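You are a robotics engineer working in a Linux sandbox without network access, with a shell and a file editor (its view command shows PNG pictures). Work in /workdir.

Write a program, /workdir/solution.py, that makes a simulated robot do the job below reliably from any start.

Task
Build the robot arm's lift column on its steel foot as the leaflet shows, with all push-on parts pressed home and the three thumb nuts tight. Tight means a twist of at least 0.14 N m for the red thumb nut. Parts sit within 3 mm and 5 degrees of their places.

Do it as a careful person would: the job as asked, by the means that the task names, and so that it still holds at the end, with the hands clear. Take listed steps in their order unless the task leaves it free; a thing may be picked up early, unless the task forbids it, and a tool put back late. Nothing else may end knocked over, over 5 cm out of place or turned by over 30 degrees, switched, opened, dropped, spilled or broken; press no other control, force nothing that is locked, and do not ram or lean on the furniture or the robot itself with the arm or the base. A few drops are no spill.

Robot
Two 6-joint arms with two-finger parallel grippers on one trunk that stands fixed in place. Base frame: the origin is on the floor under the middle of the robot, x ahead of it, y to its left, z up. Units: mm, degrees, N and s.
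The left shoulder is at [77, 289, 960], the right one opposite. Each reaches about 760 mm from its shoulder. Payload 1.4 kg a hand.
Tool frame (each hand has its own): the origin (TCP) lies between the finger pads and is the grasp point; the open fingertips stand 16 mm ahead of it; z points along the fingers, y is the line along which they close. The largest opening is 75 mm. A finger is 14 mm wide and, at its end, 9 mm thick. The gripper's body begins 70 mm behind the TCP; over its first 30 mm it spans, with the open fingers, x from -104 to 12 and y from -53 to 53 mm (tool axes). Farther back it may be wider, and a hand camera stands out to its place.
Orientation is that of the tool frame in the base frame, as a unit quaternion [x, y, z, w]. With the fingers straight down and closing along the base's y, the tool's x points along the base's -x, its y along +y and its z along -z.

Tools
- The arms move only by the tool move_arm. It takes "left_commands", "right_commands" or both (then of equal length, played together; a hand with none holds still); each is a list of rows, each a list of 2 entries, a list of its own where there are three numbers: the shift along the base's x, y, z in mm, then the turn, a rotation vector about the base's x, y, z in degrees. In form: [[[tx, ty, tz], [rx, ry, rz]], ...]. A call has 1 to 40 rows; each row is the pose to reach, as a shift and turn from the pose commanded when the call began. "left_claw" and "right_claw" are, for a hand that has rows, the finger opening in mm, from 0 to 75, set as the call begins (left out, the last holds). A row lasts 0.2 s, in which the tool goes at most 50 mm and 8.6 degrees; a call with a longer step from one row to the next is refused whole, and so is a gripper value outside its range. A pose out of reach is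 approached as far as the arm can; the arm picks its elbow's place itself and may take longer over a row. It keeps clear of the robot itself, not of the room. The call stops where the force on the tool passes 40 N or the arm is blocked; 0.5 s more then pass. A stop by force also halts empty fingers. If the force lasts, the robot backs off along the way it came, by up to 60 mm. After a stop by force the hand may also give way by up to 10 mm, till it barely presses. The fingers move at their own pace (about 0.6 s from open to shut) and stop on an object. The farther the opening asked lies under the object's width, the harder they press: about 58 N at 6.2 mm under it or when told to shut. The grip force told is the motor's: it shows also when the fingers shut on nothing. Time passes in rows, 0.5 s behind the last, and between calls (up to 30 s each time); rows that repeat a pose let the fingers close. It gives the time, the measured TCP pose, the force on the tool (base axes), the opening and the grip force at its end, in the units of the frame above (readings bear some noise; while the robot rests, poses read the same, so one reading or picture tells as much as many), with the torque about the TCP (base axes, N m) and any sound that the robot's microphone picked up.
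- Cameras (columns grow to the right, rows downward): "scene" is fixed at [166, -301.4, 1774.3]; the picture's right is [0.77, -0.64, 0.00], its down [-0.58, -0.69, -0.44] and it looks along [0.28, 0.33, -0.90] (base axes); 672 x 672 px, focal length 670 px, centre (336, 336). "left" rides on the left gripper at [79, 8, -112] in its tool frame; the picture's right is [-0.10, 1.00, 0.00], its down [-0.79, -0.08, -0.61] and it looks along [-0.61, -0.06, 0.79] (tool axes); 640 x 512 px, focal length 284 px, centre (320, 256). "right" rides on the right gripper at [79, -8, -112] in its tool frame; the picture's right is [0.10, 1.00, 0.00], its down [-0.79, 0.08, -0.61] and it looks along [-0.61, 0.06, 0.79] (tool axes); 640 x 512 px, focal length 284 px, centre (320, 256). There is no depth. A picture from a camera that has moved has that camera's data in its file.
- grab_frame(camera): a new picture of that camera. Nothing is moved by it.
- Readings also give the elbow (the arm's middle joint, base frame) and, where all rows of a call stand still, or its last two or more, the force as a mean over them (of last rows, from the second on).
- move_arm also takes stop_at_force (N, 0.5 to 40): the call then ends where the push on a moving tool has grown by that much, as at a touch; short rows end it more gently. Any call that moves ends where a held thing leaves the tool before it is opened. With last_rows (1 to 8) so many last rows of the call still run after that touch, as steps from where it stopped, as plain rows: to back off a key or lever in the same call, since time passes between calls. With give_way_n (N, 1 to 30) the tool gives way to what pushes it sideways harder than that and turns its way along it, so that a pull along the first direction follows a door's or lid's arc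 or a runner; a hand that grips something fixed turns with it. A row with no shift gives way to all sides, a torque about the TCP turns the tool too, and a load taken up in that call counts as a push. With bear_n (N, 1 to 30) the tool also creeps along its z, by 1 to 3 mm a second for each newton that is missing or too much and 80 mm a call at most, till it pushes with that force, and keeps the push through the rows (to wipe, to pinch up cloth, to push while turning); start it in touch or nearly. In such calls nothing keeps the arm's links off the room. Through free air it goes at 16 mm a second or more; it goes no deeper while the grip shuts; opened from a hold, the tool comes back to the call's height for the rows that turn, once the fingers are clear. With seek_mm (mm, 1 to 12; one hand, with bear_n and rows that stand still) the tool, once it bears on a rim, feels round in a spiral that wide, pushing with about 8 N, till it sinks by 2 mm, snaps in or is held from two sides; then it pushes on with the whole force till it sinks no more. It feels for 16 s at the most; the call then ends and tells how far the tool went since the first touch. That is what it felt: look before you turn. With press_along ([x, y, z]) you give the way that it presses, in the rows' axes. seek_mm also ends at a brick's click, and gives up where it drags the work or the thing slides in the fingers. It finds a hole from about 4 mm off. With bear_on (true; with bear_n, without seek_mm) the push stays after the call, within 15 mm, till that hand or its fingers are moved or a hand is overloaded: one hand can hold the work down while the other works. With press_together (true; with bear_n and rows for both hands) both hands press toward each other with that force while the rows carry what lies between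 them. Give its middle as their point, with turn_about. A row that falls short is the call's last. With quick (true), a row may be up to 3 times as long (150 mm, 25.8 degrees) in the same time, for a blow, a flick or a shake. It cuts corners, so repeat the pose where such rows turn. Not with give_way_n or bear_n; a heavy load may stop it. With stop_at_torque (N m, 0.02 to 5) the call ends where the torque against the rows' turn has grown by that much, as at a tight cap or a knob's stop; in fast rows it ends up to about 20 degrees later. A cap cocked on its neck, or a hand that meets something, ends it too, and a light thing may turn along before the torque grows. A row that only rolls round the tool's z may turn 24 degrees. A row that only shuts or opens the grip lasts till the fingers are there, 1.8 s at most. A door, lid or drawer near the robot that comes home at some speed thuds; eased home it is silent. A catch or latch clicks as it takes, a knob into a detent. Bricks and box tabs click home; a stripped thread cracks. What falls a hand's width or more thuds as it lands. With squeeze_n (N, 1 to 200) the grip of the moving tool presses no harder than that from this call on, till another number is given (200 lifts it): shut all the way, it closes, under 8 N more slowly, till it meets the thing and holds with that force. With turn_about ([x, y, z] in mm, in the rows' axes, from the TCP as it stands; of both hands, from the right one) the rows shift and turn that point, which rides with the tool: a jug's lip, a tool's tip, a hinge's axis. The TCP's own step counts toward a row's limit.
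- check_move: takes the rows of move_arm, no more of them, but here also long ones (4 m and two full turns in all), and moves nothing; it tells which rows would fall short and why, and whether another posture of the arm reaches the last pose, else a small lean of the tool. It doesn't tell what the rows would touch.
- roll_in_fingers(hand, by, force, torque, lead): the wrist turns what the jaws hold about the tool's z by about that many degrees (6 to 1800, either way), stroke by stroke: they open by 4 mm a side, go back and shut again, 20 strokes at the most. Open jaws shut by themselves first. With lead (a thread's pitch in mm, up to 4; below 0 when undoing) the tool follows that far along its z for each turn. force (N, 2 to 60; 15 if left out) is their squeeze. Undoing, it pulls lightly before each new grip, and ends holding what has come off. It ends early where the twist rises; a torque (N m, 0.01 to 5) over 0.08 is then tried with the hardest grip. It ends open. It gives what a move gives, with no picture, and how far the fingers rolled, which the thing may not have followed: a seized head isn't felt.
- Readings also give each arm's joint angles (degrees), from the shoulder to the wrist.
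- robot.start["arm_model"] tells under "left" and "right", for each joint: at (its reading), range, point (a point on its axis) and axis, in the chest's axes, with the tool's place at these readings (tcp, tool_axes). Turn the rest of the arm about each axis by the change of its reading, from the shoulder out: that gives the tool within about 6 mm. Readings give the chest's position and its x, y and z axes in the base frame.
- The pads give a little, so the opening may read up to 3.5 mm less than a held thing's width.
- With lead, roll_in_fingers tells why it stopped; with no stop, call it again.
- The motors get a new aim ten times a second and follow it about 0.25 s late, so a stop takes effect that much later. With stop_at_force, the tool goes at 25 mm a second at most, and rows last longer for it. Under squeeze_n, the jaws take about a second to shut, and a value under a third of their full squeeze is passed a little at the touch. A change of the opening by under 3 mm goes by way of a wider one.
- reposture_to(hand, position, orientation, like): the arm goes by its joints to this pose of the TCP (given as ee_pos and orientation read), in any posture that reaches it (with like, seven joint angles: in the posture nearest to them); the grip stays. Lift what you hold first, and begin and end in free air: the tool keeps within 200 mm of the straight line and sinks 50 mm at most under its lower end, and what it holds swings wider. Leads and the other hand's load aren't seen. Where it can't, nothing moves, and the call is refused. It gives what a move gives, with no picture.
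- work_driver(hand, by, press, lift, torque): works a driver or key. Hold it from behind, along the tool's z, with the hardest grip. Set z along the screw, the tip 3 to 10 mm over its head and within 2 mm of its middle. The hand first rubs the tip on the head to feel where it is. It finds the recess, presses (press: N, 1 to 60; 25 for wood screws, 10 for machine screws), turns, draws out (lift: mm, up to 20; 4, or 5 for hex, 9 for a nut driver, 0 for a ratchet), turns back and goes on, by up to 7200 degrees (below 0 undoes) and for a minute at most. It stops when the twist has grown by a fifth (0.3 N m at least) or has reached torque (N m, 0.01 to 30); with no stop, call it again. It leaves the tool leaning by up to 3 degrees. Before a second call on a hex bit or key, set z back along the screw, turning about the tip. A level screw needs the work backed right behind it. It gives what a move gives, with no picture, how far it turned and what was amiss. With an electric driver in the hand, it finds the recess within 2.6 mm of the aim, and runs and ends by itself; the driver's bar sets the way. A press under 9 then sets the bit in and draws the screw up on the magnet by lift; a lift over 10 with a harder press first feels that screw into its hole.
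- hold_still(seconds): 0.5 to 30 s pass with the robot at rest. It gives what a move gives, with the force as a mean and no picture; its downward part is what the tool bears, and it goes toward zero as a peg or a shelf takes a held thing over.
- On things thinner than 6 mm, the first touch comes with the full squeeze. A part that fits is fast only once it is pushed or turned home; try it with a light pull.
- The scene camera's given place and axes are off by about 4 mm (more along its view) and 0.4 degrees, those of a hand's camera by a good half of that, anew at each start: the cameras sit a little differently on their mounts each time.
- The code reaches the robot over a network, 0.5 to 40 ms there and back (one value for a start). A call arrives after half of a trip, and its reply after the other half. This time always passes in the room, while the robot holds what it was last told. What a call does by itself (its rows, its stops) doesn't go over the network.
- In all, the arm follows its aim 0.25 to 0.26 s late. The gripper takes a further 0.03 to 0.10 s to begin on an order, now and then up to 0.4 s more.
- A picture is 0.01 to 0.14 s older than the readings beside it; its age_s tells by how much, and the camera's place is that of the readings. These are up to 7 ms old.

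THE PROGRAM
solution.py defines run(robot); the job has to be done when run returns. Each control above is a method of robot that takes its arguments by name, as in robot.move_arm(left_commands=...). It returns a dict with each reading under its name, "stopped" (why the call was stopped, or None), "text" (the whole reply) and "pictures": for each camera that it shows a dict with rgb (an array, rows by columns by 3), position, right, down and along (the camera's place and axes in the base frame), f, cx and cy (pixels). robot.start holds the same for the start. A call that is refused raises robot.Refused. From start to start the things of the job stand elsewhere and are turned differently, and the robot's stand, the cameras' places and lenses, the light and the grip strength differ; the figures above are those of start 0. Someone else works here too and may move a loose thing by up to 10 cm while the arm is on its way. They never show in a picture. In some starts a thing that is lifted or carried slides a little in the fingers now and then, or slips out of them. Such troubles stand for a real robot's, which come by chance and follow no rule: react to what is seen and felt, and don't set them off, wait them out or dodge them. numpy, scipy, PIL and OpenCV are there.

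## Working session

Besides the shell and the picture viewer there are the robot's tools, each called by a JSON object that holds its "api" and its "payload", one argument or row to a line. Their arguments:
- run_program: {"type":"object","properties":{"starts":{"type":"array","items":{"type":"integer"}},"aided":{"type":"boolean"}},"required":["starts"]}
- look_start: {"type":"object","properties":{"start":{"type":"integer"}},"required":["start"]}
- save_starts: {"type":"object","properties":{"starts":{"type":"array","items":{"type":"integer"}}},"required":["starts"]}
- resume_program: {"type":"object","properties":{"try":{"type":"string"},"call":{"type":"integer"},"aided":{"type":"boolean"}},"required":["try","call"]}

Start 0 reads:
clock: 0.0
left_ee_pos: [315.0, 110.0, 981.0]
left_orientation: [0.002, 1.0, -0.003, 0.0]
left_contact_force: [-0.8, 0.3, 0.0]
left_wrist_torque: [-0.01, -0.01, 0.0]
left_grip_width: 75.0
left_gripper_force: 0.0
left_joint angles: [32.3, 18.0, 0.0, 83.4, 78.4, 89.7, 32.1]
left_elbow: [147.0, 245.1, 1211.7]
right_ee_pos: [262.7, -461.4, 1016.4]
right_orientation: [0.002, 1.0, -0.004, 0.002]
right_contact_force: [0.5, -1.1, -0.5]
right_wrist_torque: [-0.03, -0.01, -0.01]
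right_grip_width: 75.0
right_gripper_force: 0.0
right_joint angles: [-33.0, 5.1, 0.0, 91.0, 83.5, 90.3, -32.8]
right_elbow: [95.5, -324.8, 1220.9]
chest position: [-0.0, -0.0, 959.8]
chest axes: [[1.0, 0.0, 0.0], [0.0, 1.0, 0.0], [0.0, 0.0, 1.0]]
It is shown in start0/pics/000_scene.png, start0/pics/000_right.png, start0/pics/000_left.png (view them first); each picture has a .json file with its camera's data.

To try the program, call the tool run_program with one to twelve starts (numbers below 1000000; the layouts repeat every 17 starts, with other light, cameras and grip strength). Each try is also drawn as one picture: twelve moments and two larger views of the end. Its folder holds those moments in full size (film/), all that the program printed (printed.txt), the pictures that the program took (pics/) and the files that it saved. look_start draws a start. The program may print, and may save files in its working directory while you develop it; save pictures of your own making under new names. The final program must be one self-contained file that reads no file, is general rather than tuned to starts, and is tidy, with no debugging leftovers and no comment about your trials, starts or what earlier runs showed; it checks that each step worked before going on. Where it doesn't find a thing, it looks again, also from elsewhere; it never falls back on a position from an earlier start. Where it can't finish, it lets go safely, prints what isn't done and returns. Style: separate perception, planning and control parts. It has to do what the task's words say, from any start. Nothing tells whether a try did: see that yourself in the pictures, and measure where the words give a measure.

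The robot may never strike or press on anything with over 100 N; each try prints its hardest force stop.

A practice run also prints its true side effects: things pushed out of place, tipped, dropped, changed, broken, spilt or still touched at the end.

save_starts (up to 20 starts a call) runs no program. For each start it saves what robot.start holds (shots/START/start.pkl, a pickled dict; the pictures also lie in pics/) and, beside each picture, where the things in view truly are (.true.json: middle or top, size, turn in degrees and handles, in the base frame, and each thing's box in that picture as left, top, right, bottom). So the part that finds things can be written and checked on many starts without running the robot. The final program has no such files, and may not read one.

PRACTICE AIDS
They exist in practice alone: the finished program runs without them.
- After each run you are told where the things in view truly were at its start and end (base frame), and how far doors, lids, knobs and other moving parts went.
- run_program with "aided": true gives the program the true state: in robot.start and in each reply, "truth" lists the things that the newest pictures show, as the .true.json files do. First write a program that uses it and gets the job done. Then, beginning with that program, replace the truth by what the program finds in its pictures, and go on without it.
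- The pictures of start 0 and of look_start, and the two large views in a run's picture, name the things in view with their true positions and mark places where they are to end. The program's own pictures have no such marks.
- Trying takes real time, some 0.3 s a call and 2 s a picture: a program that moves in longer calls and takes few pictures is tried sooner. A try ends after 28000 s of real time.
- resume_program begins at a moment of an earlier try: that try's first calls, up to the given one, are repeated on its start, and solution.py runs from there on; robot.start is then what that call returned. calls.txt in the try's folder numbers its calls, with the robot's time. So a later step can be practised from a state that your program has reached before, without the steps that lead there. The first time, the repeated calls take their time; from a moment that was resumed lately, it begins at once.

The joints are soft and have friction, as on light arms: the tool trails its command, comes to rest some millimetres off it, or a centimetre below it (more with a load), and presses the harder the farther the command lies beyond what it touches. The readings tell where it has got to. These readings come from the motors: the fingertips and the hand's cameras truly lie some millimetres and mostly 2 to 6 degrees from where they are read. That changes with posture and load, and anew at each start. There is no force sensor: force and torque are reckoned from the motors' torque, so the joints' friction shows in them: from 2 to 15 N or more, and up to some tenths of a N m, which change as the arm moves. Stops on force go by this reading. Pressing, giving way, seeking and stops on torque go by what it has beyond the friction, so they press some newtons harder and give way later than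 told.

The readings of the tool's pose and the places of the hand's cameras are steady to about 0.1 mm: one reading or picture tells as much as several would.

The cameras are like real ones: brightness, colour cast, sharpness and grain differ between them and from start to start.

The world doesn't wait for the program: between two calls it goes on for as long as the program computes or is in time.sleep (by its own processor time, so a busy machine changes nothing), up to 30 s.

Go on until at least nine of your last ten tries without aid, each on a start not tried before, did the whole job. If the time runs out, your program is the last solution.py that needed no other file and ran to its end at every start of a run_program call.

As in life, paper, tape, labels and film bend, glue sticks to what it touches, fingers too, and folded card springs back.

```bash
cd /workdir; ls -laR . | head -50; nproc; free -g; python3 -c "import cv2, scipy, numpy; print(cv2.__version__, scipy.__version__, numpy.__version__)"; cat start0/pics/*.json
```

```text
.:
total 16
drwxr-xr-x  4 agent agent 4096 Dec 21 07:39 .
drwxr-xr-x 22 root  root  4096 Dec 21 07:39 ..
drwxr-xr-x  2 agent agent 4096 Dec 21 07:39 pics
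drwxr-xr-x  3 agent agent 4096 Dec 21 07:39 start0

./pics:
total 8
drwxr-xr-x 2 agent agent 4096 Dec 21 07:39 .
drwxr-xr-x 4 agent agent 4096 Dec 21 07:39 ..

./start0:
total 12
drwxr-xr-x 3 agent agent 4096 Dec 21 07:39 .
drwxr-xr-x 4 agent agent 4096 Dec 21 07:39 ..
drwxr-xr-x 2 agent agent 4096 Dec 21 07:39 pics

./start0/pics:
total 1440
drwxr-xr-x 2 agent agent   4096 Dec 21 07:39 .
drwxr-xr-x 3 agent agent   4096 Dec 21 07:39 ..
-rw-r--r-- 1 agent agent    198 Jan  1  1970 000_left.json
-rw-r--r-- 1 agent agent 396929 Jan  1  1970 000_left.png
-rw-r--r-- 1 agent agent    196 Jan  1  1970 000_right.json
-rw-r--r-- 1 agent agent 415889 Jan  1  1970 000_right.png
-rw-r--r-- 1 agent agent    196 Jan  1  1970 000_scene.json
-rw-r--r-- 1 agent agent 635120 Jan  1  1970 000_scene.png
2
               total        used        free      shared  buff/cache   available
Mem:               3           0           3           0           0           3
Swap:              0           0           0
4.12.0 1.16.1 2.3.5
{"position": [235.6, 118.7, 1092.3], "right": [0.1008, 0.9949, -0.0035], "down": [0.7873, -0.0776, 0.6116], "along": [0.6082, -0.0644, -0.7912], "f": 284.5, "cx": 320.0, "cy": 256.0, "age_s": 0.038}{"position": [183.4, -468.3, 1128.1], "right": [-0.094, 0.9955, -0.0081], "down": [0.7852, 0.079, 0.6142], "along": [0.6122, 0.0514, -0.7891], "f": 284.5, "cx": 320.0, "cy": 256.0, "age_s": 0.022}{"position": [166.0, -301.4, 1774.3], "right": [0.766, -0.6428, 0.0], "down": [-0.5787, -0.6897, -0.4353], "along": [0.2798, 0.3334, -0.9003], "f": 670.5, "cx": 336.0, "cy": 336.0, "age_s": 0.063}
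```

View /workdir/start0/pics/000_scene.png

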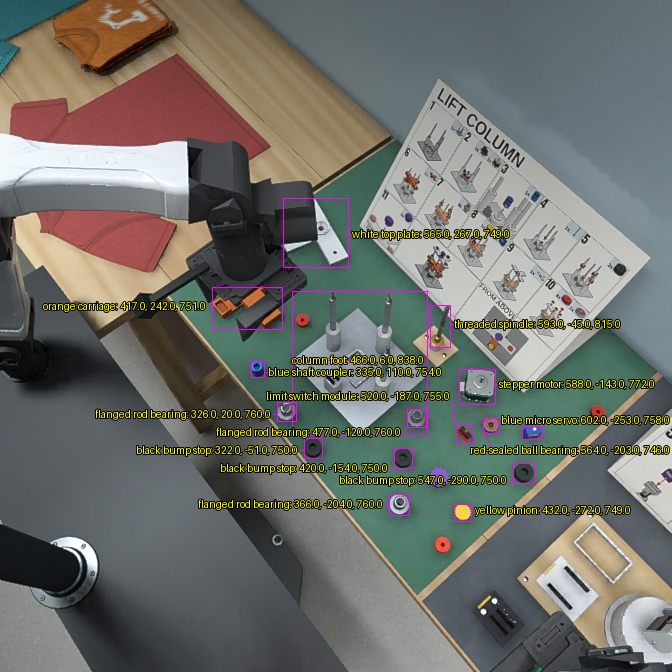

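View /workdir/start0/pics/000_right.png

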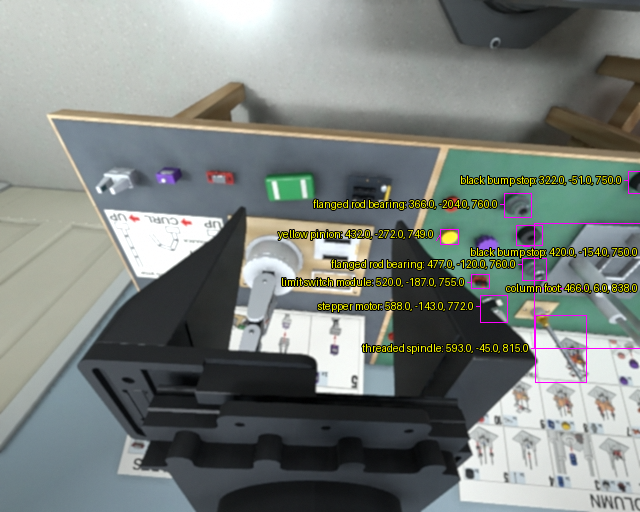

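View /workdir/start0/pics/000_left.png

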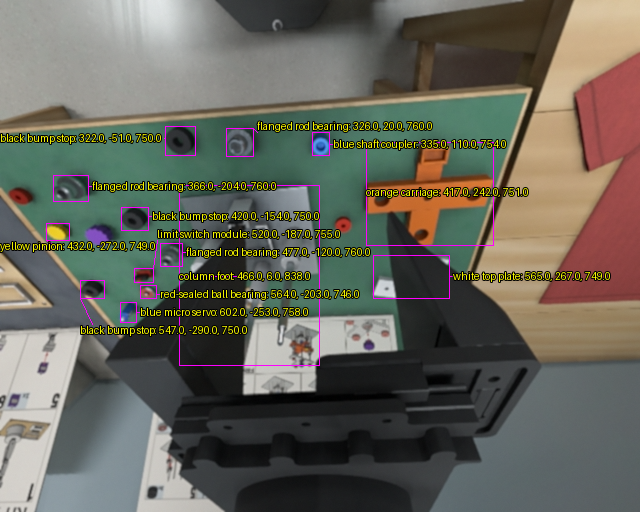

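{"api": "save_starts", "payload": {
  "starts": [0,1,2,3,4,5,6,7,8,9,10,11,12,13,14,15,16]
}}

```text
shots/0: start.pkl, pics/000_scene.true.json, pics/000_right.true.json, pics/000_left.true.json
shots/1: start.pkl, pics/000_scene.true.json, pics/000_right.true.json, pics/000_left.true.json
shots/2: start.pkl, pics/000_scene.true.json, pics/000_right.true.json, pics/000_left.true.json
shots/3: start.pkl, pics/000_scene.true.json, pics/000_right.true.json, pics/000_left.true.json
shots/4: start.pkl, pics/000_scene.true.json, pics/000_right.true.json, pics/000_left.true.json
shots/5: start.pkl, pics/000_scene.true.json, pics/000_right.true.json, pics/000_left.true.json
shots/6: start.pkl, pics/000_scene.true.json, pics/000_right.true.json, pics/000_left.true.json
shots/7: start.pkl, pics/000_scene.true.json, pics/000_right.true.json, pics/000_left.true.json
shots/8: start.pkl, pics/000_scene.true.json, pics/000_right.true.json, pics/000_left.true.json
shots/9: start.pkl, pics/000_scene.true.json, pics/000_right.true.json, pics/000_left.true.json
shots/10: start.pkl, pics/000_scene.true.json, pics/000_right.true.json, pics/000_left.true.json
shots/11: start.pkl, pics/000_scene.true.json, pics/000_right.true.json, pics/000_left.true.json
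shots/12: start.pkl, pics/000_scene.true.json, pics/000_right.true.json, pics/000_left.true.json
shots/13: start.pkl, pics/000_scene.true.json, pics/000_right.true.json, pics/000_left.true.json
shots/14: start.pkl, pics/000_scene.true.json, pics/000_right.true.json, pics/000_left.true.json
shots/15: start.pkl, pics/000_scene.true.json, pics/000_right.true.json, pics/000_left.true.json
shots/16: start.pkl, pics/000_scene.true.json, pics/000_right.true.json, pics/000_left.true.json
```

```bash
cd /workdir; ls -R shots/0; cat shots/0/pics/000_scene.true.json; echo; cat shots/0/pics/000_left.true.json; echo; python3 -c "
import pickle
d=pickle.load(open('shots/0/start.pkl','rb'))
for k,v in d.items():
    if k=='pictures':
        for c,p in v.items(): print(c,{a:(b if a!='rgb' else b.shape) for a,b in p.items()})
    else: print(k,v)
"
```

```text
shots/0:
pics
start.pkl

shots/0/pics:
000_left.json
000_left.png
000_left.true.json
000_right.json
000_right.png
000_right.true.json
000_scene.json
000_scene.png
000_scene.true.json
{"time_s": 0.0, "things": [{"name": "column foot", "centre": [466.0, 6.0, 838.0], "size": [170.0, 150.0, 192.0], "yaw": -88.0, "tilt": 0, "foot_top_z": [742.0, 934.0], "box": [292, 291, 427, 435]}, {"name": "stepper motor", "centre": [588.0, -143.0, 772.0], "size": [42.0, 49.0, 60.0], "yaw": -139.0, "tilt": 0, "foot_top_z": [742.0, 802.0], "box": [459, 369, 495, 404]}, {"name": "orange carriage", "centre": [417.0, 242.0, 751.0], "size": [152.0, 138.0, 18.0], "yaw": -90.0, "tilt": 0, "foot_top_z": [742.0, 760.0], "box": [212, 287, 282, 329]}, {"name": "blue micro servo", "centre": [602.0, -253.0, 758.0], "size": [23.0, 12.0, 32.0], "yaw": -34.0, "tilt": 0, "foot_top_z": [742.0, 774.0], "box": [522, 426, 542, 439]}, {"name": "white top plate", "centre":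 [565.0, 267.0, 749.0], "size": [152.0, 94.0, 14.0], "yaw": 76.0, "tilt": 0, "foot_top_z": [742.0, 756.0], "box": [283, 198, 348, 267]}, {"name": "red-sealed ball bearing", "centre": [564.0, -203.0, 746.0], "size": [24.0, 23.0, 8.0], "yaw": 175.0, "tilt": 0, "foot_top_z": [742.0, 750.0], "box": [483, 418, 499, 433]}, {"name": "black bump stop", "centre": [322.0, -51.0, 750.0], "size": [28.0, 27.0, 16.0], "yaw": -122.0, "tilt": 0, "foot_top_z": [742.0, 758.0], "box": [304, 438, 322, 458]}, {"name": "flanged rod bearing", "centre": [477.0, -120.0, 760.0], "size": [30.0, 29.0, 36.0], "yaw": -152.0, "tilt": 0, "foot_top_z": [742.0, 778.0], "box": [407, 409, 426, 427]}, {"name": "black bump stop", "centre": [420.0, -154.0, 750.0], "size": [28.0, 27.0, 16.0], "yaw": 142.0, "tilt": 0, "foot_top_z": [742.0, 758.0], "box": [394, 448, 412, 468]}, {"name": "flanged rod bearing", "centre": [366.0, -204.0, 760.0], "size": [30.0, 29.0, 36.0], "yaw": 5.0, "tilt": 0, "foot_top_z": [742.0, 778.0], "box": [389, 494, 409, 515]}, {"name": "black bump stop", "centre": [547.0, -290.0, 750.0], "size": [28.0, 27.0, 16.0], "yaw": 106.0, "tilt": 0, "foot_top_z": [742.0, 758.0], "box": [513, 463, 534, 483]}, {"name": "flanged rod bearing", "centre": [326.0, 20.0, 760.0], "size": [30.0, 29.0, 36.0], "yaw": -108.0, "tilt": 0, "foot_top_z": [742.0, 778.0], "box": [277, 402, 296, 421]}, {"name": "blue shaft coupler", "centre": [335.0, 110.0, 754.0], "size": [19.0, 19.0, 25.0], "yaw": -172.0, "tilt": 0, "foot_top_z": [742.0, 767.0], "box": [251, 361, 264, 377]}, {"name": "threaded spindle", "centre": [593.0, -45.0, 815.0], "size": [22.0, 22.0, 139.0], "yaw": -90.0, "tilt": 0, "foot_top_z": [746.0, 885.0], "box": [430, 305, 450, 347]}, {"name": "limit switch module", "centre": [520.0, -187.0, 755.0], "size":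 [24.0, 15.0, 26.0], "yaw": 90.0, "tilt": 0, "foot_top_z": [742.0, 768.0], "box": [456, 425, 473, 443]}, {"name": "yellow pinion", "centre": [432.0, -272.0, 749.0], "size": [24.0, 24.0, 14.0], "yaw": 13.0, "tilt": 0, "foot_top_z": [742.0, 755.0], "box": [454, 504, 471, 521]}]}
{"time_s": 0.0, "things": [{"name": "column foot", "centre": [466.0, 6.0, 838.0], "size": [170.0, 150.0, 192.0], "yaw": -88.0, "tilt": 0, "foot_top_z": [742.0, 934.0], "box": [179, 185, 319, 365]}, {"name": "stepper motor", "centre": [588.0, -143.0, 772.0], "size": [42.0, 49.0, 60.0], "yaw": -139.0, "tilt": 0, "foot_top_z": [742.0, 802.0]}, {"name": "orange carriage", "centre": [417.0, 242.0, 751.0], "size": [152.0, 138.0, 18.0], "yaw": -90.0, "tilt": 0, "foot_top_z": [742.0, 760.0], "box": [366, 142, 493, 245]}, {"name": "blue micro servo", "centre": [602.0, -253.0, 758.0], "size": [23.0, 12.0, 32.0], "yaw": -34.0, "tilt": 0, "foot_top_z": [742.0, 774.0], "box": [120, 302, 136, 322]}, {"name": "white top plate", "centre": [565.0, 267.0, 749.0], "size": [152.0, 94.0, 14.0], "yaw": 76.0, "tilt": 0, "foot_top_z": [742.0, 756.0], "box": [373, 255, 449, 298]}, {"name": "red-sealed ball bearing", "centre": [564.0, -203.0, 746.0], "size": [24.0, 23.0, 8.0], "yaw": 175.0, "tilt": 0, "foot_top_z": [742.0, 750.0], "box": [140, 285, 156, 298]}, {"name": "black bump stop", "centre": [322.0, -51.0, 750.0], "size": [28.0, 27.0, 16.0], "yaw": -122.0, "tilt": 0, "foot_top_z": [742.0, 758.0], "box": [165, 126, 195, 155]}, {"name": "flanged rod bearing", "centre": [477.0, -120.0, 760.0], "size": [30.0, 29.0, 36.0], "yaw": -152.0, "tilt": 0, "foot_top_z": [742.0, 778.0], "box": [160, 243, 182, 266]}, {"name": "black bump stop", "centre": [420.0, -154.0, 750.0], "size": [28.0, 27.0, 16.0], "yaw": 142.0, "tilt": 0, "foot_top_z":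 [742.0, 758.0], "box": [121, 207, 148, 230]}, {"name": "flanged rod bearing", "centre": [366.0, -204.0, 760.0], "size": [30.0, 29.0, 36.0], "yaw": 5.0, "tilt": 0, "foot_top_z": [742.0, 778.0], "box": [53, 175, 88, 201]}, {"name": "black bump stop", "centre": [547.0, -290.0, 750.0], "size": [28.0, 27.0, 16.0], "yaw": 106.0, "tilt": 0, "foot_top_z": [742.0, 758.0], "box": [80, 280, 104, 298]}, {"name": "flanged rod bearing", "centre": [326.0, 20.0, 760.0], "size": [30.0, 29.0, 36.0], "yaw": -108.0, "tilt": 0, "foot_top_z": [742.0, 778.0], "box": [226, 128, 253, 156]}, {"name": "blue shaft coupler", "centre": [335.0, 110.0, 754.0], "size": [19.0, 19.0, 25.0], "yaw": -172.0, "tilt": 0, "foot_top_z": [742.0, 767.0], "box": [312, 132, 329, 155]}, {"name": "threaded spindle", "centre": [593.0, -45.0, 815.0], "size": [22.0, 22.0, 139.0], "yaw": -90.0, "tilt": 0, "foot_top_z": [746.0, 885.0]}, {"name": "limit switch module", "centre": [520.0, -187.0, 755.0], "size": [24.0, 15.0, 26.0], "yaw": 90.0, "tilt": 0, "foot_top_z": [742.0, 768.0], "box": [134, 268, 153, 282]}, {"name": "yellow pinion", "centre": [432.0, -272.0, 749.0], "size": [24.0, 24.0, 14.0], "yaw": 13.0, "tilt": 0, "foot_top_z": [742.0, 755.0], "box": [46, 223, 69, 240]}]}
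stopped None
text clock: 0.0
left_ee_pos: [315.0, 110.0, 981.0]
left_orientation: [0.002, 1.0, -0.003, 0.0]
left_contact_force: [-0.8, 0.3, 0.0]
left_wrist_torque: [-0.01, -0.01, 0.0]
left_grip_width: 75.0
left_gripper_force: 0.0
left_joint angles: [32.3, 18.0, 0.0, 83.4, 78.4, 89.7, 32.1]
left_elbow: [147.0, 245.1, 1211.7]
right_ee_pos: [262.7, -461.4, 1016.4]
right_orientation: [0.002, 1.0, -0.004, 0.002]
right_contact_force: [0.5, -1.1, -0.5]
right_wrist_torque: [-0.03, -0.01, -0.01]
right_grip_width: 75.0
right_gripper_force: 0.0
right_joint angles: [-33.0, 5.1, 0.0, 91.0, 83.5, 90.3, -32.8]
right_elbow: [95.5, -324.8, 1220.9]
chest position: [-0.0, -0.0, 959.8]
chest axes: [[1.0, 0.0, 0.0], [0.0, 1.0, 0.0], [0.0, 0.0, 1.0]]
clock 0.0
left_ee_pos [315.0, 110.0, 981.0]
left_orientation [0.002, 1.0, -0.003, 0.0]
left_contact_force [-0.8, 0.3, 0.0]
left_wrist_torque [-0.01, -0.01, 0.0]
left_grip_width 75.0
left_gripper_force 0.0
left_joint angles [32.3, 18.0, 0.0, 83.4, 78.4, 89.7, 32.1]
left_elbow [147.0, 245.1, 1211.7]
right_ee_pos [262.7, -461.4, 1016.4]
right_orientation [0.002, 1.0, -0.004, 0.002]
right_contact_force [0.5, -1.1, -0.5]
right_wrist_torque [-0.03, -0.01, -0.01]
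right_grip_width 75.0
right_gripper_force 0.0
right_joint angles [-33.0, 5.1, 0.0, 91.0, 83.5, 90.3, -32.8]
right_elbow [95.5, -324.8, 1220.9]
chest position [-0.0, -0.0, 959.8]
chest axes [[1.0, 0.0, 0.0], [0.0, 1.0, 0.0], [0.0, 0.0, 1.0]]
scene {'position': array([ 166. , -301.4, 1774.3]), 'right': array([ 0.766 , -0.6428,  0.    ]), 'down': array([-0.5787, -0.6897, -0.4353]), 'along': array([ 0.2798,  0.3334, -0.9003]), 'f': 670.5, 'cx': 336.0, 'cy': 336.0, 'age_s': 0.063, 'rgb': (672, 672, 3)}
right {'position': array([ 183.4, -468.3, 1128.1]), 'right': array([-0.094 ,  0.9955, -0.0081]), 'down': array([0.7852, 0.079 , 0.6142]), 'along': array([ 0.6122,  0.0514, -0.7891]), 'f': 284.5, 'cx': 320.0, 'cy': 256.0, 'age_s': 0.022, 'rgb': (512, 640, 3)}
left {'position': array([ 235.6,  118.7, 1092.3]), 'right': array([ 0.1008,  0.9949, -0.0035]), 'down': array([ 0.7873, -0.0776,  0.6116]), 'along': array([ 0.6082, -0.0644, -0.7912]), 'f': 284.5, 'cx': 320.0, 'cy': 256.0, 'age_s': 0.038, 'rgb': (512, 640, 3)}
arm_model {'left': {'at': [32.34, 18.04, 0.0, 83.39, 78.44, 89.74, 32.12], 'range': [[-148.0, 173.0], [-88.0, 118.0], [0.0, 0.0], [2.0, 175.0], [-88.0, 88.0], [2.0, 178.0], [-118.0, 118.0]], 'point': [[60.0, 300.0, -40.9], [76.9, 289.3, 0.0], [76.9, 289.3, 0.0], [146.0, 245.5, 251.0], [358.9, 110.7, 261.3], [392.4, 89.5, 187.3], [359.0, 110.5, 152.0]], 'axis': [[0.0, 0.0, -1.0], [0.535, 0.8449, 0.0], [0.0, 0.0, 0.0], [0.535, 0.8449, 0.0], [0.535, 0.8449, 0.0], [0.8449, -0.535, 0.0022], [0.0006, 0.0049, 1.0]], 'slides': [False, False, False, False, False, False, False], 'tcp': [315.0, 110.0, 21.0], 'tool_axes': [[-1.0, 0.0038, 0.0005], [0.0038, 1.0, -0.0049], [-0.0006, -0.0049, -1.0]]}, 'right': {'at': [-33.04, 5.05, 0.0, 91.02, 83.47, 90.31, -32.8], 'range': [[-148.0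, 173.0], [-88.0, 118.0], [0.0, 0.0], [2.0, 175.0], [-88.0, 88.0], [2.0, 178.0], [-118.0, 118.0]], 'point': [[60.0, -300.0, -40.9], [76.8, -310.9, 0.0], [76.8, -310.9, 0.0], [96.3, -323.6, 263.0], [305.8, -459.9, 296.7], [339.4, -481.7, 223.0], [306.4, -460.5, 187.4]], 'axis': [[0.0, 0.0, 1.0], [0.5453, 0.8383, 0.0], [0.0, 0.0, 0.0], [0.5453, 0.8383, 0.0], [0.5453, 0.8383, 0.0], [-0.8382, 0.5452, -0.0079], [0.0037, -0.0089, -1.0]], 'slides': [False, False, False, False, False, False, False], 'tcp': [262.9, -461.5, 56.3], 'tool_axes': [[-1.0, 0.0042, -0.0037], [0.0042, 1.0, -0.0089], [0.0037, -0.0089, -1.0]]}}
```

```bash
cd /workdir; mkdir -p tmp; python3 -c "
import cv2, numpy as np
ims=[cv2.imread(f'shots/{i}/pics/000_scene.png') for i in range(17)]
cv2.imwrite('tmp/a.png', np.vstack([np.hstack(ims[0:3]),np.hstack(ims[3:6])]))
cv2.imwrite('tmp/b.png', np.vstack([np.hstack(ims[6:9]),np.hstack(ims[9:12])]))
cv2.imwrite('tmp/c.png', np.vstack([np.hstack(ims[12:15]),np.hstack(ims[15:17]+[ims[0]])]))
cv2.imwrite('tmp/l.png', cv2.resize(ims[0][70:400,350:660],None,fx=4,fy=4,interpolation=cv2.INTER_CUBIC))
"
```

```text
(no output)
```

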